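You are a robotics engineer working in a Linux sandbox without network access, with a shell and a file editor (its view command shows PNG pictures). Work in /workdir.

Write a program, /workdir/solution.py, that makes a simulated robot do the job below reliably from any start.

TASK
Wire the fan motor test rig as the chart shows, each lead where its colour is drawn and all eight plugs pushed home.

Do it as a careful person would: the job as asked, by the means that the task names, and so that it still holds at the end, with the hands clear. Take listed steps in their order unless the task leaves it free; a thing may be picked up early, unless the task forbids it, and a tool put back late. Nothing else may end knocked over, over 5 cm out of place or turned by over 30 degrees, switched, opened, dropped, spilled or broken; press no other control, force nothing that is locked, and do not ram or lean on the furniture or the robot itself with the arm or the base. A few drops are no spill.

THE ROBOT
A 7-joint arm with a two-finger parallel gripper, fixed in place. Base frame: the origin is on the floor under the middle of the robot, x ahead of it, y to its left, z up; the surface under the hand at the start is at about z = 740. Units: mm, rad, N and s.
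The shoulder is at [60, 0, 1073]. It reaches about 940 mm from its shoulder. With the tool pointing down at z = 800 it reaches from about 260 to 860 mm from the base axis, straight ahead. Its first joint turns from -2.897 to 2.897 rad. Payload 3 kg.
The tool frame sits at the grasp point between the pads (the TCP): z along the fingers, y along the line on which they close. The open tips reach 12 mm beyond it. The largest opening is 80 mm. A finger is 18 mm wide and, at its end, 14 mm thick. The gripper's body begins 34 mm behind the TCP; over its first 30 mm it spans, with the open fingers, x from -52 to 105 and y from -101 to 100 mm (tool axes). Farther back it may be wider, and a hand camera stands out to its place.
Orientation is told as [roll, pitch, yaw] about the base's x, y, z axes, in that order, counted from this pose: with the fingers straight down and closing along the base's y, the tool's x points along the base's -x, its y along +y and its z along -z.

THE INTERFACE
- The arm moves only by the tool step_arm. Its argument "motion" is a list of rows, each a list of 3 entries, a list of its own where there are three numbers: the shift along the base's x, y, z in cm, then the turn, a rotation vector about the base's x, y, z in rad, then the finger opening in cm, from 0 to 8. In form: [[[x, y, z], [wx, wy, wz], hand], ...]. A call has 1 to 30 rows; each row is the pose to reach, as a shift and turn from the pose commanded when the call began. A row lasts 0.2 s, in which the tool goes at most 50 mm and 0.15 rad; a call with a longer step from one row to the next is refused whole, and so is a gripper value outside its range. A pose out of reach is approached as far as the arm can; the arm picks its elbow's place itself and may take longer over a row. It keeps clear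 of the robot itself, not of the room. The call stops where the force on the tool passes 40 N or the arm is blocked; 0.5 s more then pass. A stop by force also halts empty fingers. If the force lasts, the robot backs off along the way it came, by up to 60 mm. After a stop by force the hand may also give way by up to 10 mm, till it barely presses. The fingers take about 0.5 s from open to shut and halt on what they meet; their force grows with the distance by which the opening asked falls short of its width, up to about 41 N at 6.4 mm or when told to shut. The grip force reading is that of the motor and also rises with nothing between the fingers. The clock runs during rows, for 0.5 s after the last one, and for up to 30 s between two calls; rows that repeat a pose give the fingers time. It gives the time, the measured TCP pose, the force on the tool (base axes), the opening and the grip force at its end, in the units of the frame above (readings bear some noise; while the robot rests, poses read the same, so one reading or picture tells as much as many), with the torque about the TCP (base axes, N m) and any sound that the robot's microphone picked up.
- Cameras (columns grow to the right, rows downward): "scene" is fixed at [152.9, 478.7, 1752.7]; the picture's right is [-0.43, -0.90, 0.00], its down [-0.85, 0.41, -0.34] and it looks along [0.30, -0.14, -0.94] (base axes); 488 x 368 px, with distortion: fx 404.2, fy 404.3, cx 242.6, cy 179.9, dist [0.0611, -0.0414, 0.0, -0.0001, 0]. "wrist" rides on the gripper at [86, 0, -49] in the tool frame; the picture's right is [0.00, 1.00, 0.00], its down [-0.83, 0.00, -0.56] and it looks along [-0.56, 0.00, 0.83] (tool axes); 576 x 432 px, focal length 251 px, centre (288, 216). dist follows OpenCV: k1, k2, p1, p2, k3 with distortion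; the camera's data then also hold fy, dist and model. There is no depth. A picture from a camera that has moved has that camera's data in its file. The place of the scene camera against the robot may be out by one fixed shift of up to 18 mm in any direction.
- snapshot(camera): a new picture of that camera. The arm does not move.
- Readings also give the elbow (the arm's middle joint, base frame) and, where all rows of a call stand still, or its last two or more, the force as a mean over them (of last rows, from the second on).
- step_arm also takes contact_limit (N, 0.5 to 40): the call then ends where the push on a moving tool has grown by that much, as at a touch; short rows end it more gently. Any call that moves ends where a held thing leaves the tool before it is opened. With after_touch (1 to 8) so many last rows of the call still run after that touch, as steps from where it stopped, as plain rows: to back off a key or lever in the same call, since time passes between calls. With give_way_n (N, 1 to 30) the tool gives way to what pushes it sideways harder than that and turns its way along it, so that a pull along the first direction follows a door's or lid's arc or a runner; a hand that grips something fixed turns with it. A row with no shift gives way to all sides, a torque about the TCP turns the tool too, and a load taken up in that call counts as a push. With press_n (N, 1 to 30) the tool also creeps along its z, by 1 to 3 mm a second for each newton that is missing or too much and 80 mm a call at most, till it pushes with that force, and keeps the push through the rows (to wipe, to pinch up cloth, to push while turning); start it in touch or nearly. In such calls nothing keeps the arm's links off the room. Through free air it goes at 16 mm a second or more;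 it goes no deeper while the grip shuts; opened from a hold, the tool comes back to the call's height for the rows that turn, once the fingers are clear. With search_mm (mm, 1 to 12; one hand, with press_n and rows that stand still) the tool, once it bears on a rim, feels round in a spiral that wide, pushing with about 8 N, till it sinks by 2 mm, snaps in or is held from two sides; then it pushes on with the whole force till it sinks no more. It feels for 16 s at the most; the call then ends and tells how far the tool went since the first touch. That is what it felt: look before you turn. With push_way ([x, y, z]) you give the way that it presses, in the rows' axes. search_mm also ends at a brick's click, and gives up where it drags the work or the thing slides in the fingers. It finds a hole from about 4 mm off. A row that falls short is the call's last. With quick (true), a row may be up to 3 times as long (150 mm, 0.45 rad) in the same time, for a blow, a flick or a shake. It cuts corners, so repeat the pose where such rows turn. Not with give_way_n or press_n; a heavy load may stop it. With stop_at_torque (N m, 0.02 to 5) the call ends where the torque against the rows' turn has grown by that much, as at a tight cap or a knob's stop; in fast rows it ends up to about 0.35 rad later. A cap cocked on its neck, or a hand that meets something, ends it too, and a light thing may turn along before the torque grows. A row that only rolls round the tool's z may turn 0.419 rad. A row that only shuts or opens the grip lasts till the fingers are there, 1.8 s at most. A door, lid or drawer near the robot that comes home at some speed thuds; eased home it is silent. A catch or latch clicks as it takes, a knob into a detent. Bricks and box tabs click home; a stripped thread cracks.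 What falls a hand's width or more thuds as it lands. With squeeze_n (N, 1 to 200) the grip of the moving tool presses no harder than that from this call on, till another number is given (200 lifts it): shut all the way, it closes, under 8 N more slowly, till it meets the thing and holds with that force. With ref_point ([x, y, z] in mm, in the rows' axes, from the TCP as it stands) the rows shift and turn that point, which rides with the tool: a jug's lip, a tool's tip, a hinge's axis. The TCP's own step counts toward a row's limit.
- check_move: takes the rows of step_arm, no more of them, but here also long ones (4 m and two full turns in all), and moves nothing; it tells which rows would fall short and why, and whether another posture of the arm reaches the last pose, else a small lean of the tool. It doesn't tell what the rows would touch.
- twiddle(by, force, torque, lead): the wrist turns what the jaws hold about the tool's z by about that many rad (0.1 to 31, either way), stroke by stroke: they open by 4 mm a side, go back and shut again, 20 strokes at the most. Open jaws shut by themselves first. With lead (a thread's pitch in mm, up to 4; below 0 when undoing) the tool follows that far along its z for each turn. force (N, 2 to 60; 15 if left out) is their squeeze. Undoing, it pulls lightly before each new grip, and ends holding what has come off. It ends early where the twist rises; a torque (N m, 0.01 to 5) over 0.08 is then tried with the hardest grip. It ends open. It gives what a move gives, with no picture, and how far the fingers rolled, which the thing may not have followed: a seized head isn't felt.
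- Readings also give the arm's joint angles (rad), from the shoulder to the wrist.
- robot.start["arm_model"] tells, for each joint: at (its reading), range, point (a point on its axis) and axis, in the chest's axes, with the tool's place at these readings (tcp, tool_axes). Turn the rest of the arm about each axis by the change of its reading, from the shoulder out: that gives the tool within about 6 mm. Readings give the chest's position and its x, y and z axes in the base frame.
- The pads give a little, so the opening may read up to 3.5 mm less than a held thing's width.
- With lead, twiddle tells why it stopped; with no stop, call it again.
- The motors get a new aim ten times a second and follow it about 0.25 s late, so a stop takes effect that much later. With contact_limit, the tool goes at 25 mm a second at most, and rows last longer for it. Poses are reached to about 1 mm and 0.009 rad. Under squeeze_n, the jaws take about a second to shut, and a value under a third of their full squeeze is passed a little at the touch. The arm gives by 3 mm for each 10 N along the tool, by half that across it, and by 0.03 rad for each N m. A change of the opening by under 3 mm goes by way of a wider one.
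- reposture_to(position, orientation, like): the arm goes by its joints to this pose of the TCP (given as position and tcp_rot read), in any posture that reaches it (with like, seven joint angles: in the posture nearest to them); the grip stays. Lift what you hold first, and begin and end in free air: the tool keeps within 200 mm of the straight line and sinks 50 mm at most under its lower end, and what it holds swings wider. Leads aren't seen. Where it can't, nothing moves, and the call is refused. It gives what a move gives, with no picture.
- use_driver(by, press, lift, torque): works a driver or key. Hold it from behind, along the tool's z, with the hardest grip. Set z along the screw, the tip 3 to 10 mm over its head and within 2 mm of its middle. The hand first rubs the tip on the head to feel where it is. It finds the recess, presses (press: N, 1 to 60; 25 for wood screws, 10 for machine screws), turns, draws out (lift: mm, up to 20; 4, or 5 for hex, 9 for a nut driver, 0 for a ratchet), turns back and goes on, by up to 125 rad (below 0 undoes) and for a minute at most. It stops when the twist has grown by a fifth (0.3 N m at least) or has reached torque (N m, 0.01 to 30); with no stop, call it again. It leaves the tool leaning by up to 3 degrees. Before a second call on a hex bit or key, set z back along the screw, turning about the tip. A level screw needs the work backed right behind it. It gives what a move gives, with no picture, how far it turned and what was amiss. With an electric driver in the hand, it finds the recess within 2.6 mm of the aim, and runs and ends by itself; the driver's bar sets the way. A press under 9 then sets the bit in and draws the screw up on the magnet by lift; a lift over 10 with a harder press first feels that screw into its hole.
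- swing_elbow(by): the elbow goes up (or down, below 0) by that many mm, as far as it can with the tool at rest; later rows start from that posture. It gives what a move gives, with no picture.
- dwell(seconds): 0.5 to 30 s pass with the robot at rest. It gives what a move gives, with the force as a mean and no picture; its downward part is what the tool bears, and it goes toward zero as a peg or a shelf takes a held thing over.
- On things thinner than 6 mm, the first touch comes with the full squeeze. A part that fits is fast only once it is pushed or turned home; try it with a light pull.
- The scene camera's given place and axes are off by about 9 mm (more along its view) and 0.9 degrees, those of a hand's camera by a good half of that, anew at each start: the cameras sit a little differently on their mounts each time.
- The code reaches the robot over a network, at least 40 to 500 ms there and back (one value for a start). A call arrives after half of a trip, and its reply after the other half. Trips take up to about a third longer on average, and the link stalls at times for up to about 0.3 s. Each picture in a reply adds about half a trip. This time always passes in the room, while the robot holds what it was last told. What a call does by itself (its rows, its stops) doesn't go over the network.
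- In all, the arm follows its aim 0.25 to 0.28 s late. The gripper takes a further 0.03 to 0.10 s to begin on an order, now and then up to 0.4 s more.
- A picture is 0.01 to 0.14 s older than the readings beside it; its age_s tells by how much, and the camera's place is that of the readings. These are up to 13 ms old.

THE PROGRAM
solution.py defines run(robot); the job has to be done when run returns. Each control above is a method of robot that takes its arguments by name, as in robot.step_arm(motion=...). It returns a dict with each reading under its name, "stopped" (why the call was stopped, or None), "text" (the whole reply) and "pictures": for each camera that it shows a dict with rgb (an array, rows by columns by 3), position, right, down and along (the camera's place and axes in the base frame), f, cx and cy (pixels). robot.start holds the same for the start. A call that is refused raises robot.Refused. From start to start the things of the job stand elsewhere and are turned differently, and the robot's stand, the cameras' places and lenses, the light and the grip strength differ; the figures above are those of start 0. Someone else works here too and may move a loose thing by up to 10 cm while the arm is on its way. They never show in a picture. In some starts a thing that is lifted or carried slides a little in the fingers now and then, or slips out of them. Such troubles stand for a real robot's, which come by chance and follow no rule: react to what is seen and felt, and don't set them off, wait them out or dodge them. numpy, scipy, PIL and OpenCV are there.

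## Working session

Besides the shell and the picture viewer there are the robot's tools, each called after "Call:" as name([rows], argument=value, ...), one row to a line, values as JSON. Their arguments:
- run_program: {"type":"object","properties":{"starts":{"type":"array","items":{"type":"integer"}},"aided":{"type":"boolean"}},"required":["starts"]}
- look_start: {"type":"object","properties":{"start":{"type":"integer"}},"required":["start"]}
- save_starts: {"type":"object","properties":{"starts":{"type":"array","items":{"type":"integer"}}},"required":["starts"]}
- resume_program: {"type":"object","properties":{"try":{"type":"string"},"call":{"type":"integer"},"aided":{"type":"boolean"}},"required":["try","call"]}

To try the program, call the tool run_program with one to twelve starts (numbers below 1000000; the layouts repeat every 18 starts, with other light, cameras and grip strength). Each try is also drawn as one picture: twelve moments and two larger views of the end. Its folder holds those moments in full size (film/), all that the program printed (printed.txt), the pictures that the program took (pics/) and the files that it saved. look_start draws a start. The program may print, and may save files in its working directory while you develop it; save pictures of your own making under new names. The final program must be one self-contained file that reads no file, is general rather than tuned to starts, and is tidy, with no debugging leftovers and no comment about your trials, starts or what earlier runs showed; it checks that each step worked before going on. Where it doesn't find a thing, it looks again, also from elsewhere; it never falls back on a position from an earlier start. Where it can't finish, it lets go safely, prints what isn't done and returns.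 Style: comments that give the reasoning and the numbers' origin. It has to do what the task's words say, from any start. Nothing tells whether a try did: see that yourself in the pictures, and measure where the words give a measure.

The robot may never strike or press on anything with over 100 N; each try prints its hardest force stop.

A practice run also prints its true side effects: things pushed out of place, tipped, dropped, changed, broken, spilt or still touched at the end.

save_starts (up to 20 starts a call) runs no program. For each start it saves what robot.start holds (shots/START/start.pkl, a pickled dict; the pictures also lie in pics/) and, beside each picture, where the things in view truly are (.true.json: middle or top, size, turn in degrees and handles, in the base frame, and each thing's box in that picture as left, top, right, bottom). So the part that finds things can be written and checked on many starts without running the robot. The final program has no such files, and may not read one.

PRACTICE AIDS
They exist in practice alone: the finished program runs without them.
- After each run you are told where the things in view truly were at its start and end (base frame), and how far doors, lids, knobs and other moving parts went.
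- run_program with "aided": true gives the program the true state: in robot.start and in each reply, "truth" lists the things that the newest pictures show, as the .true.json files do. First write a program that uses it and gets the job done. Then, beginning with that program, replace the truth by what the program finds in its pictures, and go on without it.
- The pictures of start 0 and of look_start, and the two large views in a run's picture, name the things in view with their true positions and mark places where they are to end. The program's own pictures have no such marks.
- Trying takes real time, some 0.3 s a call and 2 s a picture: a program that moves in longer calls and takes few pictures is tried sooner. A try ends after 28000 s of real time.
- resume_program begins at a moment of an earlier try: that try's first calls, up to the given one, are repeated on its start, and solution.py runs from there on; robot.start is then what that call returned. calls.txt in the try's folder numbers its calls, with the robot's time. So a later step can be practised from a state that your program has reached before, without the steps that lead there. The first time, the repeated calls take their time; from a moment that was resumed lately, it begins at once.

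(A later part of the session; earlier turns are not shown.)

```bash
cd /workdir && cat src/c_sight.py src/c_wiring.py src/e_cable.py src/g_room.py
```

```text
# What stands fixed on the table, as boxes (x, y and z ranges) in the rig's frame.
TABLE_X, TABLE_Y = (-290.0, 330.0), (-468.0, 468.0)
SOLIDS = {"table": (TABLE_X, TABLE_Y, (-30.0, 0.0)),
          "rail": (RAIL_X, RAIL_Y, (0.0, RAIL_TOP)),
          **{name: (BOX_X, ys, (0.0, BOX_TOP)) for name, ys in BOX_Y.items()},
          "rotor": ((39.0, 99.0), (-106.0, -46.0), (BOX_TOP, 95.0))}
SURFACE = {name: i for i, name in enumerate(SOLIDS)}
COLOURS = ("red", "yellow", "blue", "black")
CELL = 2.0                                 # the grid for carving: half a cable's thickness


def ground(points):
    """The height of the fixed things under each point."""
    x, y = points[..., 0], points[..., 1]
    return np.max([top * ((x > x0) & (x < x1) & (y > y0) & (y < y1))
                   for (x0, x1), (y0, y1), (_, top) in SOLIDS.values()], 0)


def cast(view):
    """For each pixel, the fixed surface that it shows (-1: none) and the point on it."""
    cols, rows = np.meshgrid(np.arange(view.size[0]), np.arange(view.size[1]))
    rays = view.rays(np.dstack([cols, rows])).astype("f4").transpose(2, 0, 1).copy()
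    step = 1 / np.where(np.abs(rays) < 1e-6, np.float32(1e-6), rays)
    nearest, surface = np.full(cols.shape, 1e4, "f4"), np.full(cols.shape, -1, "i1")
    for index, box in enumerate(SOLIDS.values()):
        a, b = ((np.array(box)[:, k] - view.t).astype("f4")[:, None, None] * step for k in (0, 1))
        enter, leave = np.minimum(a, b).max(0), np.maximum(a, b).min(0)
        hit = (enter < leave) & (enter > 0) & (enter < nearest)
        nearest[hit], surface[hit] = enter[hit], index
    return surface, view.t.astype("f4")[:, None, None] + nearest * rays


def hand_mask(view, opening, rim=2.0):
    """Pixels that the fingers and the gripper's body cover, with a rim in mm."""
    # Sections through a finger (z, inner y, outer y), from its outline in pictures.
    sections = ((12 + rim, 0, 14), (-9, 0, 14), (-28, 10, 25), (-45, 10, 27))
    blocks = [[(x, side * (opening / 2 + y), z) for z, inner, outer in pair
               for y in (inner - rim, outer + rim) for x in (-9 - rim, 9 + rim)]
              for pair in zip(sections, sections[1:]) for side in (-1, 1)]
    blocks.append([(x, y, z) for x in (-35, 25) for y in (-101, 101) for z in (-34, -44)])
    mask = np.zeros(view.size[::-1], np.uint8)
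    for block in blocks:
        pixels = view.project(np.array(block) @ view.tool_R.T + view.tool_p)
        cv2.fillConvexPoly(mask, cv2.convexHull(np.round(pixels).astype(np.int32)), 1)
    return mask > 0


def shade(x, y):
    """How much darker (in log units) the table is near the rail, the boxes and the wall."""
    total = 0.3 * np.exp(-np.abs(y - TABLE_Y[0]) / 15)
    for name in ("rail", *BOX_Y):
        (x0, x1), (y0, y1), _ = SOLIDS[name]
        away = np.hypot(x - np.clip(x, x0, x1), y - np.clip(y, y0, y1))
        total = total + (0.6 * np.exp(-away / 13) if name == "rail" else 0.85 * np.exp(-away / 28))
    return total


def balanced(view, grey):
    """Log colours against the grey pixels: (redness, yellowness, brightness)."""
    light = np.log(cv2.GaussianBlur(view.rgb.astype("f4"), (0, 0), 0.6) + 4)
    r, g, b = (light - np.median(light[grey], 0)).transpose(2, 0, 1)
    return r - g, g - b, (r + g + b) / 3


def grown(pixels, size=5):
    return cv2.dilate(pixels.astype("u1"), np.ones((size, size), "u1")) > 0


def dark_lines(view):
    """How much darker (in log units) each pixel is than both sides of a cable-wide line through it."""
    light = np.log(view.rgb.astype("f4").mean(-1) + 6)
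    best = np.zeros_like(light)
    # A cable is 3 to 8 pixels wide, from the heights at which pictures are taken.
    for side, angle in product((3.5, 5.8), np.arange(8) * np.pi / 8):
        y, x = np.mgrid[-12:13, -12:13]
        cos, sin = np.cos(angle), np.sin(angle)
        line = np.exp(-0.5 * (((x * cos + y * sin) / 0.8) ** 2 + ((y * cos - x * sin) / 0.22) ** 2) / side ** 2)
        middle = cv2.filter2D(light, -1, (line / line.sum()).astype("f4"))
        beside = [cv2.warpAffine(middle, np.array([[1, 0, -k * sin], [0, 1, k * cos]]), view.size,
                                 borderMode=cv2.BORDER_REPLICATE) for k in (side, -side)]
        # The camera's sharpening draws a dark rim round whatever is bright.
        best = np.maximum(best, np.minimum(*beside) - middle - 0.12 * np.abs(beside[0] - beside[1]))
    return best


def black_votes(view, surface, x, y, bright, chroma):
    """Votes for the black lead: on bright faces it is what is darker, elsewhere a thin dark line."""
    # The table is lit unevenly, so its own brightness is taken from a window wider than a plug.
    window = np.ones((int(45 * view.K[0, 0] / view.t[2]) // 2 * 2 + 1,) * 2, "u1")
    inner, shaded = ~grown((surface != SURFACE["table"]) | view.hand), shade(x, y)
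    behind = cv2.dilate(np.where(inner, cv2.blur(bright, (3, 3)) + shaded, -3).astype("f4"), window)
    behind = cv2.erode(np.where(inner, behind, 3).astype("f4"), window)
    behind = np.minimum(behind, 0.5) - shaded
    faces = 2 * surface.astype("f4")
    for name, box in list(SOLIDS.items())[1:]:
        top = (view.floor > box[2][1] - 0.01) & (surface == SURFACE[name])
        faces += top
        for face in (top, ~top & (surface == SURFACE[name])):
            if (face & ~view.hand).any():
                behind[face] = np.median(bright[face & ~view.hand])
    behind[surface < 0] = 0
    plain = 1 - ramp(chroma, 0.25, 0.4)
    # Over the rail, a pixel that lacks the wood's colour is black too, however glossy.
    darker = behind - bright + 1.2 * np.maximum(0.33 - chroma, 0) * ~grown(surface != SURFACE["rail"], 7)
    darker = darker * ramp(-bright, 0.2, 0.5) * plain
    # Closing fills the streaks of gloss and the bright ring on a plug's tail.
    darker = cv2.morphologyEx(darker.astype("f4"), cv2.MORPH_CLOSE, np.ones((window.shape[0] // 12 + 1,) * 2))
    votes = 2 * ramp(darker, 0.15, 0.8) - 1
    could_be = plain * ramp(-bright, 0.6, 1.0)
    dim = (grown(np.isin(surface, [SURFACE["meter"], SURFACE["rotor"]])) | (behind < -1.1)
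           | (surface == SURFACE["table"]) & (shaded > 0.45))
    votes[dim] = -1
    # The rig's edges, the boxes' feet and lettering, the rotor and the dial's rim look like dark lines too.
    meter = surface == SURFACE["meter"]
    lined = ((cv2.morphologyEx(faces, cv2.MORPH_GRADIENT, np.ones((5, 5), "u1")) > 0) | (surface == SURFACE["rotor"])
             | (x > BOX_X[0] + 1) & (np.abs(y) < 300) & (view.floor < BOX_TOP - 1)
             | meter & ((view.floor < BOX_TOP - 1) | (x > 92) | (x > 15) & (np.abs(y - np.mean(BOX_Y["meter"])) > 42)))
    lines = np.where(lined, 0, 1.1 * ramp(dark_lines(view), 0.08, 0.22) - 0.1)
    return np.maximum(votes, could_be * (1 + lines) - 1)


def read_colours(view, opening):
    """Give the view, per pixel and lead colour, .tint (0 to about 1) and .votes (-1 to 1).

    Against the grey table, (redness, yellowness) is about (1.25, 0.1) for the red
    lead, (0.2, 1.6) for the yellow, (-0.55, -0.75) for the blue, (0.25, 0.35) for
    the rail and (-0.2, -0.35) for the supply; the limits lie between these. The
    black lead is darker than the table by about 1.6."""
    surface, (x, y, view.floor) = cast(view)
    view.hand = hand_mask(view, opening)
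    table = (surface == SURFACE["table"]) & ~view.hand
    red, yellow, bright = balanced(view, table if table.sum() > 2000 else ~view.hand)
    blue, chroma = -red - yellow, np.hypot(red, yellow)
    yellow = yellow * ramp(red, -0.1, 0) * ramp(yellow - red, -0.1, 0.2)
    view.tint = np.dstack([*np.clip([red, yellow, blue / 1.1], 0, 1), (-bright - chroma) / 1.3]).astype("f4")

    wood, supply = grown(surface == SURFACE["rail"], 7), grown(surface == SURFACE["supply"])
    votes = np.dstack([2 * ramp(red, 0.35, 0.75) - 1, 2 * ramp(yellow - 0.35 * wood, 0.15, 0.55) - 1,
                       np.where(supply, ramp(blue, 0.75, 1.0) - ramp(blue, 0.4, 0.2), 2 * ramp(blue, 0.3, 0.8) - 1),
                       black_votes(view, surface, x, y, bright, chroma)])
    # One lead may hide another; the floor and the sockets' rings have colours of their own.
    votes = np.where((votes < 0) & (votes.max(-1, keepdims=True) > 0.3), 0.3 * votes, votes)
    rings = (np.abs(view.floor - BOX_TOP) < 0.1) & (np.abs(x) < RING_RADIUS + 2)
    rings[rings] = np.hypot(x[rings], np.abs(y[rings, None] - SOCKET_Y).min(1)) < RING_RADIUS + 2
    beyond = grown(surface < 0, 9)
    votes[beyond] = np.minimum(votes[beyond], 0)
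    votes[rings] = np.minimum(votes[rings], [0, 1, 1, 0])
    votes[view.hand] = 0
    view.votes = votes.astype("f4")
    return view


def carve(views, low, high):
    """Points (a CELL apart, between two corners) that the views agree are of each colour."""
    xs, ys, zs = (np.arange(a, b, CELL) for a, b in zip(low, high))
    found = [[] for _ in COLOURS]
    for z in zs:
        yes = np.zeros((len(ys), len(xs), len(COLOURS)), "f4")
        net = yes.copy()
        for view in views:
            plane = (np.array([xs[0], ys[0], z]), [CELL, 0, 0], [0, CELL, 0], (len(xs), len(ys)))
            votes = view.flatten(view.votes, *plane)
            votes[view.flatten(view.floor, *plane) > z] = 0
            yes += np.maximum(votes, 0)
            net += votes
        # Two views fix a point; a vote against counts thrice, but less for black,
        # whose gloss often looks grey.
        agreed = yes + (net - yes) * np.array([3, 3, 3, 1.7], "f4") > 1.6
        for k, points in enumerate(found):
            rows, cols = np.nonzero(agreed[..., k])
            points.append(np.column_stack([xs[cols], ys[rows], np.full(len(rows), z)]))
    clouds = {colour: np.concatenate(points) for colour, points in zip(COLOURS, found)}
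    # Lettering, seams and the boxes' feet are dark too, but lie on the rig's faces.
    points = clouds["black"]
    flat = np.any([(np.linalg.norm(points - np.clip(points, *np.array(SOLIDS[name]).T), axis=1) < 2.5)
                   for name in (*BOX_Y, "rotor")], 0)
    x, y, z = points.T
    clouds["black"] = points[~flat & ((x < BOX_X[0]) | (z > 10) & (x < 80) | (np.abs(y) > RAIL_Y[1]))]
    return clouds
def drawn_box(pixels):
    """The middle of the lower edge of the largest patch, as (column, row); None if there is none."""
    patches = cv2.morphologyEx(pixels.astype("u1"), cv2.MORPH_CLOSE, np.ones((9, 9), "u1"))
    count, labels, stats, _ = cv2.connectedComponentsWithStats(patches)
    if count < 2:
        return None
    patch = labels == 1 + np.argmax(stats[1:, cv2.CC_STAT_AREA])
    # A line of the box's own colour may hang from it, but is far narrower.
    bottom = np.flatnonzero(patch.sum(1) > 0.5 * patch.sum(1).max())[-1]
    cols = np.flatnonzero(patch[max(bottom - 25, 0):bottom + 1].any(0))
    return np.array([(cols[0] + cols[-1]) / 2, bottom])


def read_chart(view):
    """The two sockets of each colour, or None if this view doesn't show them all plainly.

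    The chart draws the boxes to scale and in their order on the table, and a line leaves
    each socket straight downwards. The blue and the green box give the place and the scale."""
    hand = hand_mask(view, 80.0)
    colours = np.dstack([*balanced(view, (cast(view)[0] == SURFACE["table"]) & ~hand), hand]).astype("f4")
    # A plane with 1 mm cells about where the chart leans, from its top to above the real boxes.
    flat = view.flatten(colours, np.array([280.0, 400.0, 330.0]), [0, -1, 0], [-0.4, 0, -0.92], (800, 260))
    red, yellow, _, hidden = flat.transpose(2, 0, 1)
    supply = drawn_box((red + yellow < -0.38) & (yellow < -0.2) & (hidden == 0))
    motor = drawn_box((red < -0.25) & (yellow > 0.1) & (hidden == 0))
    if supply is None or motor is None:
        return None
    right = unit(motor - supply)
    window = (np.arange(8, 24)[:, None, None] * np.array([-right[1], right[0]])
              + np.arange(-14, 15)[:, None] * right)
    wiring = {colour: [] for colour in COLOURS}
    for socket, y in enumerate(SOCKET_Y):
        share = (y - np.mean(BOX_Y["supply"])) / (np.mean(BOX_Y["motor"]) - np.mean(BOX_Y["supply"]))
        strip = sample(flat, supply + share * (motor - supply) + window, border=1).mean(0)
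        ink = strip - np.median(strip, 0)
        red, yellow, bright, _ = ink[np.argmax(np.linalg.norm(ink, axis=1))]
        scores = [red, yellow, (-red - yellow) / 1.1, -bright - np.hypot(red, yellow)]
        if strip[:, 3].any() or max(scores) < 0.18:
            return None
        wiring[COLOURS[np.argmax(scores)]].append(socket)
    return wiring if all(len(sockets) == 2 for sockets in wiring.values()) else None
LEAD_LENGTH = 430.0                        # between the sleeves, traced in pictures


def piece_worth(start, first, end, last):
    """How well a piece of cable fits that leaves along one direction and arrives along another.

    Up to 10 mm count as seen, the rest as a gap. A bend of 10 mm radius, the sharpest
    that the leads take, cancels the gain; heights are less sure, so they count half."""
    length = np.linalg.norm(end - start, axis=-1)
    a, b = ((x * [1, 1, 0.5]) for x in (unit(end - start) - first, last - unit(end - start)))
    bending = 250 * ((a + b) ** 2 + 2 * (a - b) ** 2).sum(-1) / (length + 10)
    return np.minimum(length, 10) - 0.35 * np.maximum(length - 10, 0) - bending


class Cable:
    """The middle line of one lead's carved points, as beads with their directions."""

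    def __init__(self, points, plugs):
        for plug in plugs:
            points = points[~plug.holds(points, 3.0)]
        tree, rows = cKDTree(points), [np.zeros(7)]
        for seed in points[np.unique(np.floor(points / 4.0), axis=0, return_index=True)[1]]:
            for _ in range(2):
                near = points[tree.query_ball_point(seed, 9.0)]
                spread, axes = np.linalg.eigh(np.cov(near.T, bias=True))
                way, offset = axes[:, 2], near.mean(0) - seed
                seed = seed + offset - way * (offset @ way)
            if len(near) >= 6 and spread[2] > 6:
                rows.append([*seed, *way, np.sqrt(max(spread[0] + spread[1], 0))])
        rows = np.array(rows)[1:]
        rows = rows[np.unique(np.floor(rows[:, :3] / 4.0), axis=0, return_index=True)[1]]
        self.apart = np.linalg.norm(rows[:, None, :3] - rows[:, :3], axis=-1)
        # Specks that are shorter than a finger is wide are noise.
        _, part = csgraph.connected_components(self.apart < 8)
        keep = np.isin(part, [k for k in np.unique(part) if self.apart[np.ix_(part == k, part == k)].max() > 18])
        rows, self.apart, self.part = rows[keep], self.apart[np.ix_(keep, keep)], part[keep]
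        self.beads, self.ways, self.girth = rows[:, :3], rows[:, 3:6], rows[:, 6]

    def trace(self, start, goal=None):
        """Follow the cable from a (point, direction), straight on through its own crossings.

        A beam search for the smooth path that explains most beads. Gives the distance along
        it for each bead (infinite off the path), its last (point, direction) and its length."""
        count = len(self.beads)
        at, way = np.vstack([self.beads] * 2), np.vstack([self.ways, -self.ways])
        apart = np.tile(self.apart, (2, 2))
        worth = np.where((apart > 6) & (apart < 100), piece_worth(at[:, None], way[:, None], at, way), -np.inf)
        # A cable may be kinked at a sleeve, so there a short gap is allowed in any direction.
        lengths, finish = np.linalg.norm(at - start[0], axis=1), np.zeros(2 * count)
        scores = np.maximum(piece_worth(*start, at, way), -10 - lengths)
        if goal is not None:
            finish = np.maximum(piece_worth(at, way, goal[0], -goal[1]), -10 - np.linalg.norm(at - goal[0], axis=1).clip(0, 50))
        paths, used, best = np.arange(2 * count)[:, None], apart < 6, (-np.inf, [])
        while True:
            beam = np.argsort(-scores)[:40]
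            beam = beam[(scores[beam] > -60) & (lengths[beam] < LEAD_LENGTH + 30)]
            if not len(beam):
                break
            scores, lengths, paths, used = scores[beam], lengths[beam], paths[beam], used[beam]
            total = scores + finish[paths[:, -1]]
            if total.max() > best[0]:
                best = (total.max(), paths[np.argmax(total)])
            onward = np.where(used, -np.inf, scores[:, None] + worth[paths[:, -1]])
            parent, node = onward.argmax(0), np.arange(2 * count)
            scores, lengths = onward[parent, node], lengths[parent] + apart[paths[parent, -1], node]
            paths, used = np.column_stack([paths[parent], node]), used[parent] | (apart < 6)
        path = best[1]
        if not len(path):
            return np.full(count, np.inf), start, 0.0
        along = np.cumsum(np.linalg.norm(np.diff(np.vstack([start[0], at[path]]), axis=0), axis=1))
        off = apart[path, :count]
        return np.where(off.min(0) < 6, along[off.argmin(0)], np.inf), (at[path[-1]], way[path[-1]]), along[-1]

    def one_end(self):
        """An end of what is seen, as (point, direction into the cable), traced from the longest piece."""
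        core = np.flatnonzero(self.part == np.argmax(np.bincount(self.part)))
        k = core[np.argmin(self.girth[core])]
        _, (point, way), _ = self.trace((self.beads[k], self.ways[k]))
        return point, -way

    def crowded(self, along):
        """For each bead, whether another strand would come between the fingers with it."""
        on = np.isfinite(along)
        off = self.beads[:, None] - self.beads[on]
        near = (np.hypot(off[..., 0], off[..., 1]) < 14) & (off[..., 2] < 12)
        return (near & (np.abs(along[:, None] - along[on]) > 50)).any(1)
def lattice(*axes):
    return np.stack(np.meshgrid(*axes, indexing="ij"), -1).reshape(-1, len(axes))


def finger_points(opening):
    """Points on both fingers, in the tool's frame."""
    xs = np.linspace(-9, 9, 5)
    one = np.vstack([lattice(xs, np.linspace(0, 14, 4), [12, 5, -2, -9]), lattice(xs[::2], [10, 20], [-19]),
                     lattice(xs[::2], [12, 25], [-28])]) + [0, opening / 2, 0]
    return np.vstack([one, one * [1, -1, 1]])


def body_points():
    """Points on the gripper's body, its camera and the wrist, in the tool's frame.

    The spans are the task's; the corners were found by touching the table at a slant."""
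    ys, ring = np.linspace(-101, 101, 21), np.linspace(0, 2 * np.pi, 24, endpoint=False)
    section = [(x, -34) for x in np.linspace(-32, 32, 7)]
    section += [(-43, -40), (-53, -46), (-53, -65), (-53, -90), (32, -50), (32, -70), (32, -90)]
    camera = [(70, -48), (80, -42), (93, -46), (100, -52), (105, -59), (114, -70), (112, -88), (70, -75), (50, -90)]
    return np.array([(x, y, z) for x, z in section for y in ys]
                    + [(x, y, z) for x, z in camera for y in (-17, -6, 6, 17)]
                    + [(60 * np.cos(a), 60 * np.sin(a), z) for a in ring for z in (-110, -140, -180, -230, -290)])


BODY = body_points()
PLUG_POINTS = np.vstack([lattice(np.linspace(-17, 17, 18), np.linspace(-7, 7, 8), [-7, 7]),
                         lattice(np.linspace(-17, 17, 18), [-7, 7], np.linspace(-7, 7, 8)),
                         lattice([-17, 17], np.linspace(-7, 7, 8), np.linspace(-7, 7, 8)),
                         lattice(np.linspace(17, 35, 10), [-1, 1], [-1, 1]),
                         lattice([SLEEVE_X - 2, SLEEVE_X + 2], np.linspace(7, 16, 6), [-2, 2])])


def posed(points, p, R):
    """Points of the tool's frame, at one pose or at many."""
    return points @ np.swapaxes(R, -1, -2) + p[..., None, :]


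class Relief:
    """A map of how high things stand. The hand comes down and goes up straight, so it
    is free wherever all its points are above this map."""

    LOW, SIZE = np.array([-440.0, -600.0]), (420, 620)

    def __init__(self, points=np.zeros((0, 3)), floor=None):
        self.map = np.zeros(self.SIZE, "f4") if floor is None else floor.map.copy()
        np.maximum.at(self.map, self.cells(points), points[:, 2])
        self.wide = cv2.dilate(self.map, np.ones((7, 7), "u1"))
        self.near = cv2.dilate(self.map, cv2.getStructuringElement(cv2.MORPH_CROSS, (3, 3)))

    def cells(self, points):
        index = np.clip(np.round((points[..., :2] - self.LOW) / CELL), 0, np.array(self.SIZE) - 1).astype(int)
        return index[..., 0], index[..., 1]

    def above(self, points, wide=False):
        """How far points are above it, allowing 2 mm to the sides, or 6 if wide."""
        return points[..., 2] - (self.wide if wide else self.near)[self.cells(points)]

    def brushed(self, points):
        """The share of the points that are in or under something."""
        cells = self.cells(points)
        return (ramp(self.map[cells] - points[..., 2], -1.5, 1.5) * (self.map[cells] > 0)).mean(-1)

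    def clearance(self, p, R, opening):
        """The room under the fingers and under the rest of the hand."""
        return (self.above(posed(finger_points(opening), p, R)).min(-1),
                self.above(posed(BODY, p, R), wide=True).min(-1))


def fixed_relief():
    """The rig, with a berth round what may not be touched: switch, motor, chart and wall."""
    points = lattice(*(low + CELL * np.arange(n) for low, n in zip(Relief.LOW, Relief.SIZE)), [0.0])
    x, y = points[:, 0], points[:, 1]
    points[:, 2] = np.max([ground(points),
                           85 * (np.hypot(x - 70, y - 233) < 22),
                           100 * (np.hypot(x - 69, y + 76) < 34), 125 * (np.hypot(x - 69, y + 76) < 14),
                           # The chart leans back from just behind the boxes, wherever it stands.
                           np.clip(2.5 * (x - 100), 0, 330) * (np.abs(y) < 340),
                           1000 * ((y < TABLE_Y[0] + 2) | (x > TABLE_X[1] - 5))], 0)
    return Relief(points)


FIXED = fixed_relief()


class Scene:
    """What has been seen of the leads."""

    def __init__(self):
        self.clouds = {colour: np.zeros((0, 3)) for colour in COLOURS}
        self.loose, self.seated = [], {}
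        self.pinched = set()               # sockets in which a plug has failed to go home

    def update(self, views, low, high):
        """Replace what is known between two corners with what these views show there."""
        def within(points, rim=0):
            return ((points[..., :2] >= np.add(low[:2], rim)) & (points[..., :2] < np.add(high[:2], -rim))).all(-1)

        for colour, points in carve(views, low, high).items():
            self.clouds[colour] = np.vstack([self.clouds[colour][~within(self.clouds[colour])], points])
            found = [plug for plug in self.plugs(colour) if plug.proud]
            for plug in [*self.seated.values(), *found]:
                points = points[~plug.holds(points, 8.0)]
            # A plug that the border cuts is better known from before.
            found += [plug for plug in find_plugs(colour, points, views) if within(plug.centre, 12)]
            found += [plug for plug in self.plugs(colour) if not within(plug.centre, 12)
                      and not any(np.linalg.norm(plug.centre - other.centre) < 15 for other in found)]
            left = 2 - sum(plug.colour == colour for plug in self.seated.values())
            self.loose = [plug for plug in self.loose if plug.colour != colour] + found[:left]

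    def unseen(self, views, y_low, y_high):
        """The sockets between these limits in which the views don't show the plug that should be there."""
        def votes(plug):
            near = [view for view in views if abs(view.t[1] - plug.centre[1]) < 200]
            return votes_for(near, plug.colour, plug.at(np.linspace(-11, 9, 6)[None], 0, 0)).mean() if near else 1

        return [socket for socket, plug in self.seated.items() if y_low < plug.centre[1] < y_high and votes(plug) < -0.25]

    def plugs(self, colour):
        return [plug for plug in self.loose if plug.colour == colour]

    def all_plugs(self):
        return [*self.loose, *self.seated.values()]

    def covered(self, socket, but=None):
        """Whether a cable lies where a plug in this socket would come down on it."""
        off = np.vstack([points for colour, points in self.clouds.items() if colour != but]) - MARKS[socket]
        return ((np.hypot(off[:, 0], off[:, 1]) < HALF[1] + 2) & (off[:, 2] > 0) & (off[:, 2] < 25)).sum() > 4

    def taken(self, socket, but=None):
        """Whether a plug that isn't home stands in this socket or lies on it."""
        return any(plug.holds(MARKS[socket] + 10 * UP, 7.0) for plug in self.loose if plug is not but)

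    def buried(self, colour, beads):
        """Whether another loose lead lies across this one at any of these beads."""
        done = [plug.colour for plug in self.seated.values()]
        others = [points for name, points in self.clouds.items() if name != colour and done.count(name) < 2]
        return (Relief(np.vstack([np.zeros((0, 3)), *others])).above(beads) < -3).sum() > 1

    def firm(self, but=None):
        """The relief of the rig and of the plugs that have been made out well."""
        plugs = [plug for plug in self.all_plugs() if plug is not but and plug.known]
        return Relief(np.vstack([np.zeros((0, 3))] + [plug.at(*PLUG_POINTS.T) for plug in plugs]), FIXED)

    def soft(self, colours=COLOURS):
        """The relief of the cables, without the excess that carving leaves round plugs."""
        points = np.vstack([self.clouds[colour] for colour in colours])
        for plug in self.all_plugs():
            if plug.known:
                points = points[~plug.holds(points, 3.0) & ~plug.holds(points - 7 * UP, 1.0)]
        return Relief(points)
```

```bash
cd /workdir && cat src/d_plug.py src/f_arm.py
```

```text
# A plug, measured in close pictures: a square body with the pin at one end. Its frame
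# has the origin in the body's middle, x towards the pin and y towards the side
# where the cable leaves.
HALF = np.array([17.0, 7.0, 7.0])
EDGE_RADIUS = 1.5
PIN_LENGTH, PIN_RADIUS = 18.0, 2.0
SLEEVE_X, SLEEVE_LENGTH = 6.0, 9.0         # the cable's stiff sleeve


class Plug:
    def __init__(self, colour, centre, R, quality=1.0):
        self.colour, self.centre, self.R = colour, np.asarray(centre, float), R
        self.quality = quality             # the share of its outline that the pictures bear out
        self.sure = 0.0                    # how clearly they tell the pin's end from the tail
        self.proud = False                 # whether a finger found it in a socket, but not home

    def at(self, *local):
        return self.centre + np.stack(np.broadcast_arrays(*local), -1) @ self.R.T

    @property
    def known(self):
        return self.quality > 0.45

    @property
    def axis(self):
        return self.R[:, 0]

    @property
    def tip(self):
        return self.at(HALF[0] + PIN_LENGTH, 0, 0)

    @property
    def outlet(self):
        """Where the cable leaves, and which way."""
        return self.at(SLEEVE_X, HALF[1], 0), self.R[:, 1]

    def in_hole(self):
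        """Whether the pin is in a socket or in a hole of the rail."""
        off = MARKS - self.tip
        return self.axis[2] < -0.9 and ((np.hypot(off[:, 0], off[:, 1]) < 5) & (off[:, 2] > 5)).any()

    def sunk(self):
        """How deep the body or the pin would be in a fixed thing, were this pose right."""
        spine = self.at(np.linspace(-12, 12, 4), 0, 0)
        body = (ground(spine) - spine[:, 2]).max() + 5
        pin = self.at(HALF[0] + 0.7 * PIN_LENGTH, 0, 0)
        return max(body, 0 if self.in_hole() else ground(pin) - pin[2])

    def holds(self, points, rim):
        return (np.abs((points - self.centre) @ self.R) < HALF + rim).all(-1)


def sample(image, pixels, border=0):
    """Values of an image at pixels (any shape, then column and row)."""
    flat = pixels.reshape(-1, pixels.shape[-2], 2).astype("f4")
    out = cv2.remap(image, flat, None, cv2.INTER_LINEAR, borderValue=(border,) * 4)
    return out.reshape(pixels.shape[:-1] + image.shape[2:])


def body_edges():
    """Points on the twelve edges of the body, with the normals of the two faces at each."""
    rows, eye, core = [], np.eye(3), HALF - EDGE_RADIUS
    for along, count in enumerate((8, 3, 3)):
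        i, j = (along + 1) % 3, (along + 2) % 3
        for a, b in ((1, 1), (1, -1), (-1, 1), (-1, -1)):
            rows += [(core * (a * eye[i] + b * eye[j] + s * eye[along]), a * eye[i], b * eye[j])
                     for s in (np.arange(count) + 0.5) / count * 2 - 1]
    return np.array(rows).transpose(1, 0, 2)


EDGES = body_edges()
CORNERS = np.array(list(product((-1, 1), repeat=3))) * (HALF - EDGE_RADIUS)


def outline(plug, eye):
    """Points on the body's outline as seen from the eye, and their outward directions."""
    points, one, two = plug.at(*EDGES[0].T), EDGES[1] @ plug.R.T, EDGES[2] @ plug.R.T
    rays = points - eye
    rim = (rays * one).sum(1) * (rays * two).sum(1) < 0
    out = unit(np.cross(np.cross(one, two), rays))
    out *= np.sign((out * (one + two)).sum(1))[:, None]
    return (points + EDGE_RADIUS * out)[rim], out[rim]


def in_sight(view, points):
    pixels = view.project(points)
    inside = ((pixels > 4) & (pixels < np.array(view.size) - 5)).all(-1) & (view.depth(points) > 20)
    cols, rows = np.where(inside[..., None], pixels, 0).astype(int).T
    return inside & ~view.hand[rows, cols].T & (view.floor[rows, cols].T < points[..., 2] + 1)


def find_steps(view, tint, points, out, reach):
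    """Along each outward line, where the tint falls off (mm), and how plainly (0..1)."""
    along = np.arange(-reach - 1.5, reach + 1.6, 0.25)
    line = sample(tint, view.project(points[:, None] + along[:, None] * out[:, None]))
    fall = -ndimage.gaussian_filter1d(line, 2.0, axis=1, order=1)
    drop = line[:, :-12] - line[:, 12:]
    best = np.argmax(fall[:, 6:-6] * np.maximum(drop, 0) * np.exp(-0.5 * (along[6:-6] / reach) ** 2), 1) + 6
    k = np.arange(len(points))
    a, b, c = fall[k, best - 1], fall[k, best], fall[k, best + 1]
    shift = np.clip(0.5 * (a - c) / np.minimum(a - 2 * b + c, -1e-6), -1, 1)
    return along[best] + 0.25 * shift, ramp(drop[k, best - 6], 0.1, 0.4)


def fit_plug(plug, views, belief=np.zeros((6, 6))):
    """Move the plug until its outline lies on the colour's edges in all views.

    belief is the inverse covariance of the first pose (shift, then 10 times the turn)."""
    tints = [np.ascontiguousarray(view.tint[..., COLOURS.index(plug.colour)]) for view in views]
    first = plug
    for reach in (5.0, 4.0, 4.0, 3.0, 3.0, 2.0, 2.0, 2.0):
        rows = []
        for view, tint in zip(views, tints):
            points, out = outline(plug, view.t)
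            seen = in_sight(view, points)
            if seen.sum() > 3:
                points, out = points[seen], out[seen]
                miss, plain = find_steps(view, tint, points, out, reach)
                # Blur makes the tint spread by about a third of a pixel.
                pixel = view.depth(plug.centre) / view.K[0, 0]
                rows.append(np.column_stack([out, np.cross(points - plug.centre, out) / 10, miss - 0.3 * pixel,
                                             plain, np.full(len(out), 1 / (0.5 + pixel))]))
        if len(rows) < (1 if belief.any() else 2):
            return Plug(plug.colour, plug.centre, plug.R, 0.0)
        rows = np.concatenate(rows)
        J, (miss, plain, sharp) = rows[:, :6], rows[:, 6:].T
        back, step = np.r_[first.centre - plug.centre, 10 * turn_of(first.R @ plug.R.T)], np.zeros(6)
        # No corner can be below the table.
        corners = plug.at(*CORNERS.T)
        lift, depth = np.c_[np.tile(UP, (8, 1)), np.cross(corners - plug.centre, UP) / 10], EDGE_RADIUS - corners[:, 2]
        for _ in range(3):
            weight = 4 * plain * sharp ** 2 / (1 + ((miss - J @ step) / (0.3 * reach)) ** 2)
            push = 15.0 * (depth > lift @ step)
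            step = np.linalg.solve(J.T * weight @ J + lift.T * push @ lift + belief + 0.3 * np.eye(6),
                                   J.T @ (weight * miss) + lift.T @ (push * depth) + belief @ back)
        plug = Plug(plug.colour, plug.centre + step[:3], turn(step[3:] / 10) @ plug.R)
    plug.quality = np.average(plain * np.exp(-0.5 * ((miss - J @ step) * sharp / 0.6) ** 2), weights=sharp)
    return plug


def votes_for(views, colour, points):
    """The mean vote at each point, over the views that see it."""
    seen = np.array([in_sight(view, points) for view in views])
    votes = np.array([sample(view.votes, view.project(points))[..., COLOURS.index(colour)] for view in views])
    return (votes * seen).sum(0) / np.maximum(seen.sum(0), 1)


def pin_shows(plug, views):
    """How much brighter or darker than the ground beside it the pin's place looks."""
    contrast = []
    spine = plug.at(HALF[0] + np.arange(5.0, PIN_LENGTH - 1), 0, 0)
    for view in views:
        across = np.cross(plug.axis, unit(plug.centre - view.t))
        if in_sight(view, spine).all() and np.linalg.norm(across) > 0.6:
            grid = spine[:, None] + np.array([-4.5, -1.2, 0, 1.2, 4.5])[:, None] * unit(across)
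            light = np.log(sample(view.rgb, view.project(grid)).mean(-1) + 8.0)
            beyond = light[:, 1:4] - np.clip(light[:, 1:4], *np.sort(light[:, [0, 4]], 1).T[..., None])
            tinted = sample(view.tint, view.project(spine))[:, :3].max(1) > 0.3
            contrast.append(np.median(np.abs(beyond).max(1) * ~tinted))
    return np.mean(contrast) if contrast else 0.0


def orient(plug, views):
    """Tell the pin's end and the cable's side, which the bare body doesn't show."""
    scores = []
    for flip in (0, np.pi):
        R = plug.R @ turn([0, flip, 0])
        trial = Plug(plug.colour, plug.centre, R)
        # A pin that is seen speaks for this end; one in the air or in the table, against.
        pin = 3 * min(pin_shows(trial, views), 0.3) - 1.5 * ramp(R[2, 0], 0.4, 0.8) - 2 * (trial.sunk() > 2)
        for quarter in range(4):
            trial = Plug(plug.colour, plug.centre, R @ turn([quarter * np.pi / 2, 0, 0]), plug.quality)
            # The sleeve is there, and the same place nearer the tail is bare.
            sleeve, bare = votes_for(views, plug.colour, trial.at(
                np.array([[SLEEVE_X], [-SLEEVE_X]]), HALF[1] + np.arange(4.0, SLEEVE_LENGTH + 4), 0)).mean(1)
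            scores.append((sleeve - 0.5 * bare + pin, flip, trial))
    score, flip, best = max(scores, key=lambda s: s[0])
    best.sure = score - max(s[0] for s in scores if s[1] != flip)
    return best


def settled(plug):
    """A plug that is within the fit's error of resting on the ground lies flat on it."""
    floor = ground(plug.centre)
    if plug.centre[2] - floor < HALF[2] + 1.3 and abs(plug.axis[2]) < 0.25:
        side = plug.R[:, 1 + np.argmax(np.abs(plug.R[2, 1:]))]
        side = side * np.sign(side[2])
        plug.R = turn(unit(np.cross(side, UP)) * np.arccos(min(side[2], 1))) @ plug.R
        plug.centre[2] = floor + HALF[2]
    return plug


def spread_directions(count):
    """Directions spread evenly over the upper half of a sphere."""
    z, angle = (np.arange(count) + 0.5) / count, np.arange(count) * np.pi * (3 - np.sqrt(5))
    return np.column_stack([np.sqrt(1 - z * z) * np.cos(angle), np.sqrt(1 - z * z) * np.sin(angle), z])


def frame_along(axis):
    side = unit(np.cross(UP if abs(axis[2]) < 0.9 else [1, 0, 0], axis))
    return np.column_stack([axis, side, np.cross(axis, side)])


def find_plugs(colour, points, views):
    """Plugs among the carved points of one colour, the best first."""
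    if len(points) < 100:
        return []
    low = points.min(0) - 16 * CELL
    cells = np.round((points - low) / CELL).astype(int)
    grid = np.zeros(cells.max(0) + 17, "f4")
    grid[tuple(cells.T)] = 1
    grid = ndimage.uniform_filter(grid, 5)          # about the cube that fits into a body
    thick = grid[tuple(cells.T)]
    frames = [frame_along(axis) for axis in spread_directions(120)]
    spines = np.array([R[:, 0] for R in frames])[:, None] * np.linspace(-13, 13, 7)[:, None]
    seeds = points[(thick > 0.5) & (cells % 2 == 0).all(1)]
    if not len(seeds):
        return []
    filled = grid[tuple(np.round((seeds[:, None, None] + spines - low) / CELL).astype(int).T)].mean(0).T
    # The carved hull is too full above a plug, so of two equal places the lower wins.
    filled -= 0.002 * seeds[:, 2:]
    plugs = []
    for _ in range(10):
        seed, way = np.unravel_index(np.argmax(filled), filled.shape)
        if filled[seed, way] < 0.4:
            break
        close = sorted(views, key=lambda view: np.linalg.norm(view.t - seeds[seed]))
        close = [view for view in close if in_sight(view, seeds[[seed]])[0]][:7]
        starts = [Plug(colour, seeds[seed], frames[way] @ turn([roll, 0, 0])) for roll in (0, np.pi / 4)]
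        if seeds[seed, 2] < 2 * HALF[2] + 2 and frames[way][2, 0] < 0.7:
            starts.append(Plug(colour, [*seeds[seed, :2], HALF[2]], frame_along(unit(frames[way][:, 0] * [1, 1, 0]))))
        plug = max((fit_plug(start, close) for start in starts), key=lambda p: p.quality)
        plugs.append((plug, close))
        alike = np.abs(spines[:, -1] @ frames[way][:, 0]) > 13 * np.cos(0.6)
        filled[np.ix_(np.linalg.norm(seeds - seeds[seed], axis=1) < 9, alike)] = 0
        if plug.quality > 0.5:
            filled[plug.holds(seeds, 4.0)] = 0
    kept = []
    for plug, close in sorted(plugs, key=lambda p: -p[0].quality):
        spine = plug.at(np.linspace(-13, 13, 7), 0, 0)
        if plug.quality > 0.2 and not any(other.holds(spine, 2.0).any() for other in kept):
            plug = orient(plug, close)
            solid = votes_for(close, colour, plug.at(np.linspace(-13, 13, 7)[None], 0, 0)).mean()
            if plug.sunk() < 2 and solid > 0.3:
                kept.append(settled(plug))
    return kept[:2]
# From the arm's model: the shoulder, the sixth joint's place behind the TCP and beside
# the tool's axis, the two long links, and the fifth axis' angle to the forearm.
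SHOULDER = np.array([60.0, 0.0, 1073.0])
WRIST_BACK, WRIST_ASIDE = 207.0, 88.0
UPPER_ARM, FOREARM, FOREARM_KINK = 326.6, 392.8, 0.21
# The last joint's range is centred this far to the left of the way the arm points.
MID_HEADING, HEADING_RANGE = np.pi / 4, 2.86
BEND_BACK = 0.35                           # of the 0.58 rad that the sixth joint has


class Arm:
    """Moves the tool and takes pictures; all poses are in the rig's frame."""

    def __init__(self, robot):
        self.robot, self.reply = robot, robot.start
        self.opening, self.mount = 80.0, np.zeros(6)
        self.use(Rig(0, 0, 0, 0))

    def use(self, rig):
        self.rig, self.bias = rig, np.zeros(3)
        self.shoulder = (SHOULDER - rig.t) @ rig.R
        self.p, self.R = self.measured()

    def measured(self):
        R = Rotation.from_euler("xyz", self.reply["tcp_rot"]).as_matrix() @ TOOL_DOWN
        return (np.array(self.reply["position"]) - self.rig.t) @ self.rig.R + self.bias, self.rig.R.T @ R

    def wrist(self, p, R):
        """With the elbow up: how far the hand is bent down from the forearm, how far to the
        left, and the distance from shoulder to wrist."""
        out = p - WRIST_BACK * R[..., 2] - self.shoulder
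        ahead = unit(out * [1, 1, 0])
        forward, left = (ahead * R[..., 2]).sum(-1), np.cross(ahead, R[..., 2])[..., 2]
        lean = np.arctan2(forward, -R[..., 2, 2])
        joint = (ahead * out).sum(-1) + 1j * out[..., 2] - WRIST_ASIDE * np.exp(1j * lean) * np.sqrt(1 - left ** 2)
        span = np.abs(joint)
        fold = np.arccos(np.clip((FOREARM ** 2 + span ** 2 - UPPER_ARM ** 2) / (2 * FOREARM * span), -1, 1))
        return np.pi / 2 + np.angle(joint) - fold - FOREARM_KINK - lean, np.arcsin(left), span

    def forearm_roll(self, p, R):
        """How far the forearm has to turn over; the wrist itself bends back a little."""
        down, left, _ = self.wrist(p, R)
        return np.arctan2(left, down + BEND_BACK)

    def mid_heading(self, p, R):
        out = p - self.shoulder
        return np.arctan2(out[..., 1], out[..., 0]) + MID_HEADING - self.forearm_roll(p, R)

    def angles(self, p, R):
        """Heading and tilt vector of poses, and the last joint's angle from mid range."""
        lean = np.cross(-UP, R[..., 2])
        tilt = unit(lean) * np.arctan2(np.linalg.norm(lean, axis=-1), -R[..., 2, 2])[..., None]
        side = Rotation.from_rotvec(-tilt).apply(np.array(R[..., 1]))
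        middle = self.mid_heading(p, R)
        off = (np.arctan2(-side[..., 0], side[..., 1]) - middle + np.pi) % (2 * np.pi) - np.pi
        return middle + off, tilt, off

    def upright(self, p, R, at):
        """Axes that point straight down at another place, turned as little as the wrist allows."""
        middle = self.mid_heading(at, TOOL_DOWN)
        return tool_axes(np.clip(self.angles(p, R)[0], middle - HEADING_RANGE + 0.6, middle + HEADING_RANGE - 0.6))

    def half_rolled(self, p, R):
        """Axes on the way to these, with the hand leaning sideways. Straight forwards, it would
        run into the wrist's stop; by this way round the forearm turns over instead."""
        tilt = self.angles(p, R)[1]
        return yawed(np.copysign(0.9, self.forearm_roll(p, R))) @ turn(0.85 * unit(tilt) - tilt) @ R

    def strain(self, p, R):
        """0 for poses that are well within reach, over 1 for those beyond it."""
        down, left, span = self.wrist(p, R)
        stretch = (span - UPPER_ARM - FOREARM + 45) / 40
        twist = (np.abs(self.angles(p, R)[2]) - HEADING_RANGE + 0.7) / 0.55
        # The forearm turns by 164 degrees at most, so the hand can't bend far straight back.
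        back = np.minimum((-down - 0.15) / 0.35, (0.45 - np.abs(left)) / 0.36)
        return np.maximum(np.maximum(stretch, twist), np.maximum(back, 0))

    @property
    def wound(self):
        """Whether the elbow or the forearm has turned far aside, which brings joints near their ends."""
        joints = self.reply["joint angles"]
        return abs(joints[2]) > 0.8 or abs(joints[4]) > 1.3

    def steps(self, poses, length, angle, start=None):
        """Poses along straight lines through the given ones, at most so far apart."""
        out, (p0, R0) = [], start or (self.p, self.R)
        for p1, R1 in poses:
            (h0, t0, _), (h1, t1, _) = self.angles(p0, R0), self.angles(p1, R1)
            swing = np.hypot(h1 - h0, 1.1 * np.linalg.norm(t1 - t0)) * (1 + 0.15 * np.linalg.norm(t1 - t0))
            count = max(1, int(np.ceil(max(np.linalg.norm(p1 - p0) / length, swing / angle))))
            out += [(p0 + s * (p1 - p0), turn(t0 + s * (t1 - t0)) @ tool_axes(h0 + s * (h1 - h0)))
                    for s in np.arange(1, count + 1) / count]
            p0, R0 = p1, R1
        return out

    def rows(self, poses):
        rows, last = [], np.array([0.0, 0.0, 0.0, 1.0])
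        for p, R in poses:
            # The quaternion keeps its sign, so that the vectors go on smoothly past half a turn.
            quaternion = Rotation.from_matrix(R @ self.R.T).as_quat()
            last = quaternion * np.copysign(1, quaternion @ last)
            vector = unit(last[:3]) * 2 * np.arctan2(np.linalg.norm(last[:3]), last[3])
            rows.append([(self.rig.R @ (p - self.p) / 10).tolist(), (self.rig.R @ vector).tolist(), self.opening / 10])
        return rows

    def can(self, poses):
        """Whether the arm, from where it is, gets through all these poses."""
        return "would fall short" not in self.robot.check_move(motion=self.rows(self.steps(poses, 400, 0.9)[:30]))

    def go(self, *poses, step=45.0, rest=0, **options):
        """Move through the poses, by step mm a row at most. False if the move ended early."""
        todo = self.steps(poses or [(self.p, self.R)], step, 0.14)
        todo += todo[-1:] * rest
        while todo:
            # 20 rows turn by less than half a turn, so that their vectors are unambiguous.
            count = 20 if np.linalg.norm(turn_of(todo[:20][-1][1] @ self.R.T)) > 1.0 else 30
            part, todo = todo[:count], todo[count:]
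            self.reply = self.robot.step_arm(motion=self.rows(part), **options)
            p, R = self.measured()
            if (self.reply["stopped"] or np.linalg.norm(p - part[-1][0]) > 9
                    or np.linalg.norm(turn_of(R @ part[-1][1].T)) > 0.07):
                self.p, self.R = p, R
                return False
            self.p, self.R = part[-1]
        return True

    def shift(self, by, **options):
        return self.go((self.p + by, self.R), **options)

    def grip(self, opening):
        """Set the fingers' opening and give the width that they come to."""
        self.opening = opening
        # A stop by force halts the fingers too.
        self.go(rest=3) or self.go(rest=3)
        return self.width

    @property
    def width(self):
        return self.reply["grip_width"]

    @property
    def force(self):
        return np.array(self.reply["force"]) @ self.rig.R

    def press(self, force, search=None):
        """Push straight down with this force, feeling round for a hole if asked. True at a snap."""
        options = {"search_mm": search} if search else {}
        self.reply = self.robot.step_arm(motion=self.rows([(self.p, self.R)] * 10), press_n=force,
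                                         push_way=[0, 0, -1], **options)
        self.p, self.R = self.measured()
        return "snap" in self.reply["text"]

    def picture(self):
        """A placed view from the hand; it also corrects where the tool is taken to be."""
        view = View(self.robot.snapshot(camera="wrist")["pictures"]["wrist"]).place(self.mount, self.rig)
        self.bias = self.bias + view.tool_p - self.measured()[0]
        self.p, self.R = view.tool_p, view.tool_R
        return view

    def unwind(self, p):
        """Come to p, pointing down, with the elbow up and the wrist in mid range."""
        target = self.rig.to_base(p)
        bearing = float(np.arctan2(target[1] - SHOULDER[1], target[0] - SHOULDER[0]))
        try:
            self.reply = self.robot.reposture_to(position=target.tolist(), orientation=[0.0, 0.0, bearing],
                                                 like=[bearing, 0.2, 0.0, 2.2, 0.0, 0.75, 0.8])
        except self.robot.Refused:
            return False
        self.p, self.R = self.measured()
        return True
```

```bash
cd /workdir && cat lh.py t31.py t37.py dev.py mkres.py; ls runs | tail -30; df -h . | tail -1; free -m; nproc
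```

```text
import sys,subprocess,re
# very compact lg
T=subprocess.run(['python','lg.py']+sys.argv[1:],capture_output=True,text=True).stdout
for l in T.split('\n'):
    l=re.sub(r' err\[[^]]*\] dt-?\d+','',l); l=re.sub(r'held T w [^;]*;','',l); l=re.sub(r'P1 z[^;]*;','',l)
    l=re.sub(r'X\[-?[01],-?[01],-?[01]\];','',l); l=re.sub(r' pz\S+ spot\[[^]]*\]','',l); l=re.sub(r'(\d)\.\d(?=[ \]])',r'\1',l) if 0 else l
    l=re.sub(r'set_down \[(-?\d+)\S* (-?\d+)\S* (\d+)\S*\] w \S+',r'dn[\1 \2 \3]',l); l=re.sub(r' end\[[^]]*\]','',l)
    l=re.sub(r"short \[[^]]*\] wanted \[[^]]*89.3\] \[[^]]*\];","",l); l=re.sub(r"stop: stopped in row \d+: the force on the tool passed its limit at (\d+) N[^;]*",r"HARD\1",l); l=re.sub(r"stop: stopped in row \d+: the held thing left[^;]*","SLIP",l); l=re.sub(r"stop: (CONTACT )?(pop|thud|snap)[^;]*",r"\2",l); l=l.replace("connect","C").replace('lay_out','L').replace('fetch','F').replace(' OK |','').replace(' FAIL |','!').replace('yellow','yel').replace('hang','g')
    l=re.sub(r' F-?\d+ ',' ',l); l=re.sub(r"HOME \d (T|F!) \S+ F?-?\d* ?light (\S+) true \[[^]]*\]",r"H\2",l); l=re.sub(r'unwind \[[^;]*;','unw;',l); l=re.sub(r'check: [^;]*;','chk;',l); l=re.sub(r'\s+',' ',l).replace(' ;',';')
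    if l.strip(): print(l[:210])
# t31.py RUN_S n "x,y,z" [k] [r]: crops around a point from the k last pictures before call n that see it best
from dev import *
def crops(run,n,pt,k=4,r=45,back=40,px=240):
    R=Replay(run); out=[]
    for m in R.last(n,back):
        v=R.raw(m).place(R.mount,R.rig); q=v.project(pt); d=v.depth(pt)
        if d>20 and (q>20).all() and (q<np.array(v.size)-20).all():
            if hand_mask(v,R.width[m])[int(q[1]),int(q[0])]: continue
            out.append((d,m,v,q))
    out=sorted(sorted(out,key=lambda x:x[0]-.0*x[1])[:k],key=lambda x:x[1]); ims=[]
    for d,m,v,q in out:
        up=unit(v.project(pt+10*UP)-q); s=r*v.K[0,0]/d/(px/2); rt=np.array([-up[1],up[0]])
        M=np.column_stack([rt*s,-up*s,q-(rt*s-up*s)*px/2])
        im=cv2.warpAffine(v.rgb[...,::-1],M,(px,px),flags=cv2.INTER_CUBIC|cv2.WARP_INVERSE_MAP)
        im=np.clip(255*(im/255.)**.7,0,255).astype('u1')
        cv2.putText(im,str(m),(3,15),0,.5,(0,255,0),1); ims.append(im)
    return np.hstack(ims+[np.zeros((px,px,3),'u1')]*(k-len(ims)))
if __name__=='__main__':
    rows=[]
    for a in sys.argv[1:]:
        run,n,pt,*rest=a.split(':'); rows.append(crops(run,int(n),np.array(eval(pt),float),5,*map(int,rest)))
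    cv2.imwrite('v/a.png',np.vstack(rows))
from dev import *
for a in sys.argv[1:]:
    run,n,col=a.split(':'); R=Replay(run); pl=R.scene(int(n)); pl.arm.p,pl.arm.R=np.array([-200,0,150.]),tool_axes(0)
    for e in pl.loose_ends(col):
        if not e.plug: continue
        t=time.time(); s=pl.step_for(e,e.at); t=time.time()-t
        if not s: print(a,'none'); continue
        o='%s end%s pin%s %s c%.1f'%(a,e.at.round(),e.plug.axis.round(1),s.kind,s.cost)
        if s.kind!='fetch': o+=' a%d h%d'%(round(np.degrees(slant_of(s.hold))),np.degrees(pl.heading(s.p,s.R)))
        if s.kind=='lay_out':
            b=pl.berths(s)[0]; F=b.R@s.hold[1].T
            o+=' -> berth c%.1f p%s h%d pin%s slv%s sock%d'%(b.cost,b.p.round(),np.degrees(pl.heading(b.p,b.R)),F[:,0].round(1),F[:,1].round(1),pl.socket_for(e))
        print(o,'%.1fs'%t)
import glob,pickle,json,time,sys,os
for _f in sorted(glob.glob('/workdir/src/[a-y]_*.py')): exec(compile(open(_f).read(),_f,'exec'))
from mont import mont
np.set_printoptions(precision=2,suppress=True,linewidth=200)
def load(l):
    d=pickle.load(open(f'/workdir/cache/{l}.pkl','rb')); rig=Rig(*d['rig'])
    V=[View(p).place(d['mount'],rig) for p in d['pics']]
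    for v,t in zip(V,d['tags']): v.tag=t
    return V,rig,d
BGR=dict(red=(40,40,255),yellow=(0,210,230),blue=(255,110,30),black=(0,0,0))
def plan_img(cloud,s=1.0):
    im=np.full((int(460*s),int(950*s),3),235,'u1')
    f=lambda p:np.stack([(475-p[...,1])*s,(155-p[...,0])*s],-1)
    for n,b in SOLIDS.items():
        a=f(np.array(b).T).astype(int); cv2.rectangle(im,tuple(a[0]),tuple(a[1]),(150,190,150),1)
    for y in SOCKET_Y: cv2.circle(im,tuple(f(np.array([0,y])).astype(int)),3,(150,190,150),1)
    A=[(p,c) for c,P in cloud.items() for p in P]; A.sort(key=lambda x:x[0][2])
    for p,c in A:
        q=f(p).astype(int); k=min(p[2]/130,.7); col=tuple(float(x) for x in np.array(BGR[c])*(1-k)+k*np.array((255,255,255) if c!='black' else (255,0,255)))
        cv2.rectangle(im,tuple(q-int(s*.9)),tuple(q+int(s*.9)),col,-1)
    return im,f
class Replay:
    def __init__(s,d):
        s.d=d if '/' in d else glob.glob(f'/workdir/runs/{d.split("_")[0]}_start{d.split("_")[1]}')[0]
        s.L=pickle.load(open(s.d+'/log.pkl','rb'))
        F=sorted((f for f in glob.glob(s.d+'/pics/*_wrist.png') if '/000_' not in f),key=lambda f:int(os.path.basename(f).split('_')[0]))
        P=[x for x in s.L if x[0]=='pic']; s.files={x[1]:f for x,f in zip(P,F)}; s.width={x[1]:x[2] for x in P}
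        s.states={x[1]:x[2] for x in s.L if x[0]=='state'}; st=s.states[max(s.states)]
        s.rig,s.mount=Rig(*st['rig']),st['mount']; s.updates={x[1]:x[2:] for x in s.L if x[0]=='update'}
    def raw(s,n):
        j=json.load(open(s.files[n][:-3]+'json')); j['rgb']=cv2.imread(s.files[n])[...,::-1]; return View(j)
    def view(s,n): return read_colours(s.raw(n).place(s.mount,s.rig),s.width[n])
    def last(s,n,k): return [m for m in s.files if m<=n][-k:]
    def group(s,n):
        n=max(m for m in s.updates if m<=n); k,low,high,T=s.updates[n]; return [s.view(m) for m in s.last(n,k)],low,high
    def scene(s,n):
        st=s.states[max(m for m in s.states if m<=n)]; sc=Scene(); sc.clouds={c:P.astype(float) for c,P in st['clouds'].items()}
        def mk(p): q=Plug(*p[:4]); q.sure=p[4]; return q
        sc.loose=[mk(p) for p in st['loose']]; sc.seated={k:mk(p) for k,p in st['seated'].items()}
        class F: start=dict(tcp_rot=[0,0,0],position=[200,400,1000])
        arm=Arm(F); arm.use(s.rig)
        return Planner(arm,sc,st['wiring'],st['failures'],Counter(st.get('detours',{})))
    def bgr(s,n): return cv2.imread(s.files[n])
def draw_plug(im,v,p,col=(0,255,0),k=1):
    for q in v.project(outline(p,v.t)[0]): cv2.circle(im,tuple(((q+.5)*k).astype(int)),1,col,-1)
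    for a,b in ((p.at(17,0,0),p.tip),(p.at(6,7,0),p.at(6,16,0))): cv2.line(im,*[tuple(((v.project(x)+.5)*k).astype(int)) for x in (a,b)],col,1)
# mkres.py RUN_S:n[:name] ... -> res.py (hook for resume_program)
from dev import *
import re
out={}
for a in sys.argv[1:]:
    run,n,*name=a.split(':'); n=int(n); R=Replay(run); st=R.states[max(m for m in R.states if m<=n)]
    T=re.findall(r'^\[(\d+) (\d+)s\]',open(R.d+'/log.txt').read(),re.M); t=min(T,key=lambda x:abs(int(x[0])-n))
    out[int(t[1])]=dict(rig=R.rig.pose.tolist(),mount=np.array(R.mount).tolist(),wiring=R.states[max(R.states)]['wiring'],name=name[0] if name else '',detours=st.get('detours',{}),
        seated={k:(p[0],p[1].tolist(),p[2].tolist()) for k,p in st['seated'].items()})
    print(a,t,sorted(st['seated']))
open('res.py','w').write('_RES='+re.sub(r'np\.int64\((\d+)\)',r'\1',repr(out))+'''
def _loc(s):
    d=_RES[min(_RES,key=lambda t:abs(t-s.robot.start['time']))]
    s.arm.mount=np.array(d['mount']); s.arm.use(Rig(*d['rig'])); s.wiring=d['wiring']
    s.scene.seated={k:Plug(c,p,np.array(R)) for k,(c,p,R) in d['seated'].items()}
    s.views[None]=None; s.clear_away(); del s.views[None]
    if d['name']: globals()[d['name']](s); raise Stuck('experiment over')
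    s.survey()
Job.locate=_loc; Job.read_wiring=lambda s:None
''')
017_start0
017_start10
017_start13
017_start15
017_start3
017_start5
018_start0
018_start10
018_start13
018_start2
018_start3
018_start5
018_start7
018_start9
019_start5
020_start9
021_start5
022_start9
023_start1
023_start11
023_start12
023_start14
023_start15
023_start16
023_start17
023_start4
023_start5
023_start6
023_start8
023_start9
/dev/vda        252G  7.2G   75G   9% /
               total        used        free      shared  buff/cache   available
Mem:            3984         350        3399          13         484        3634
Swap:              0           0           0
2
```

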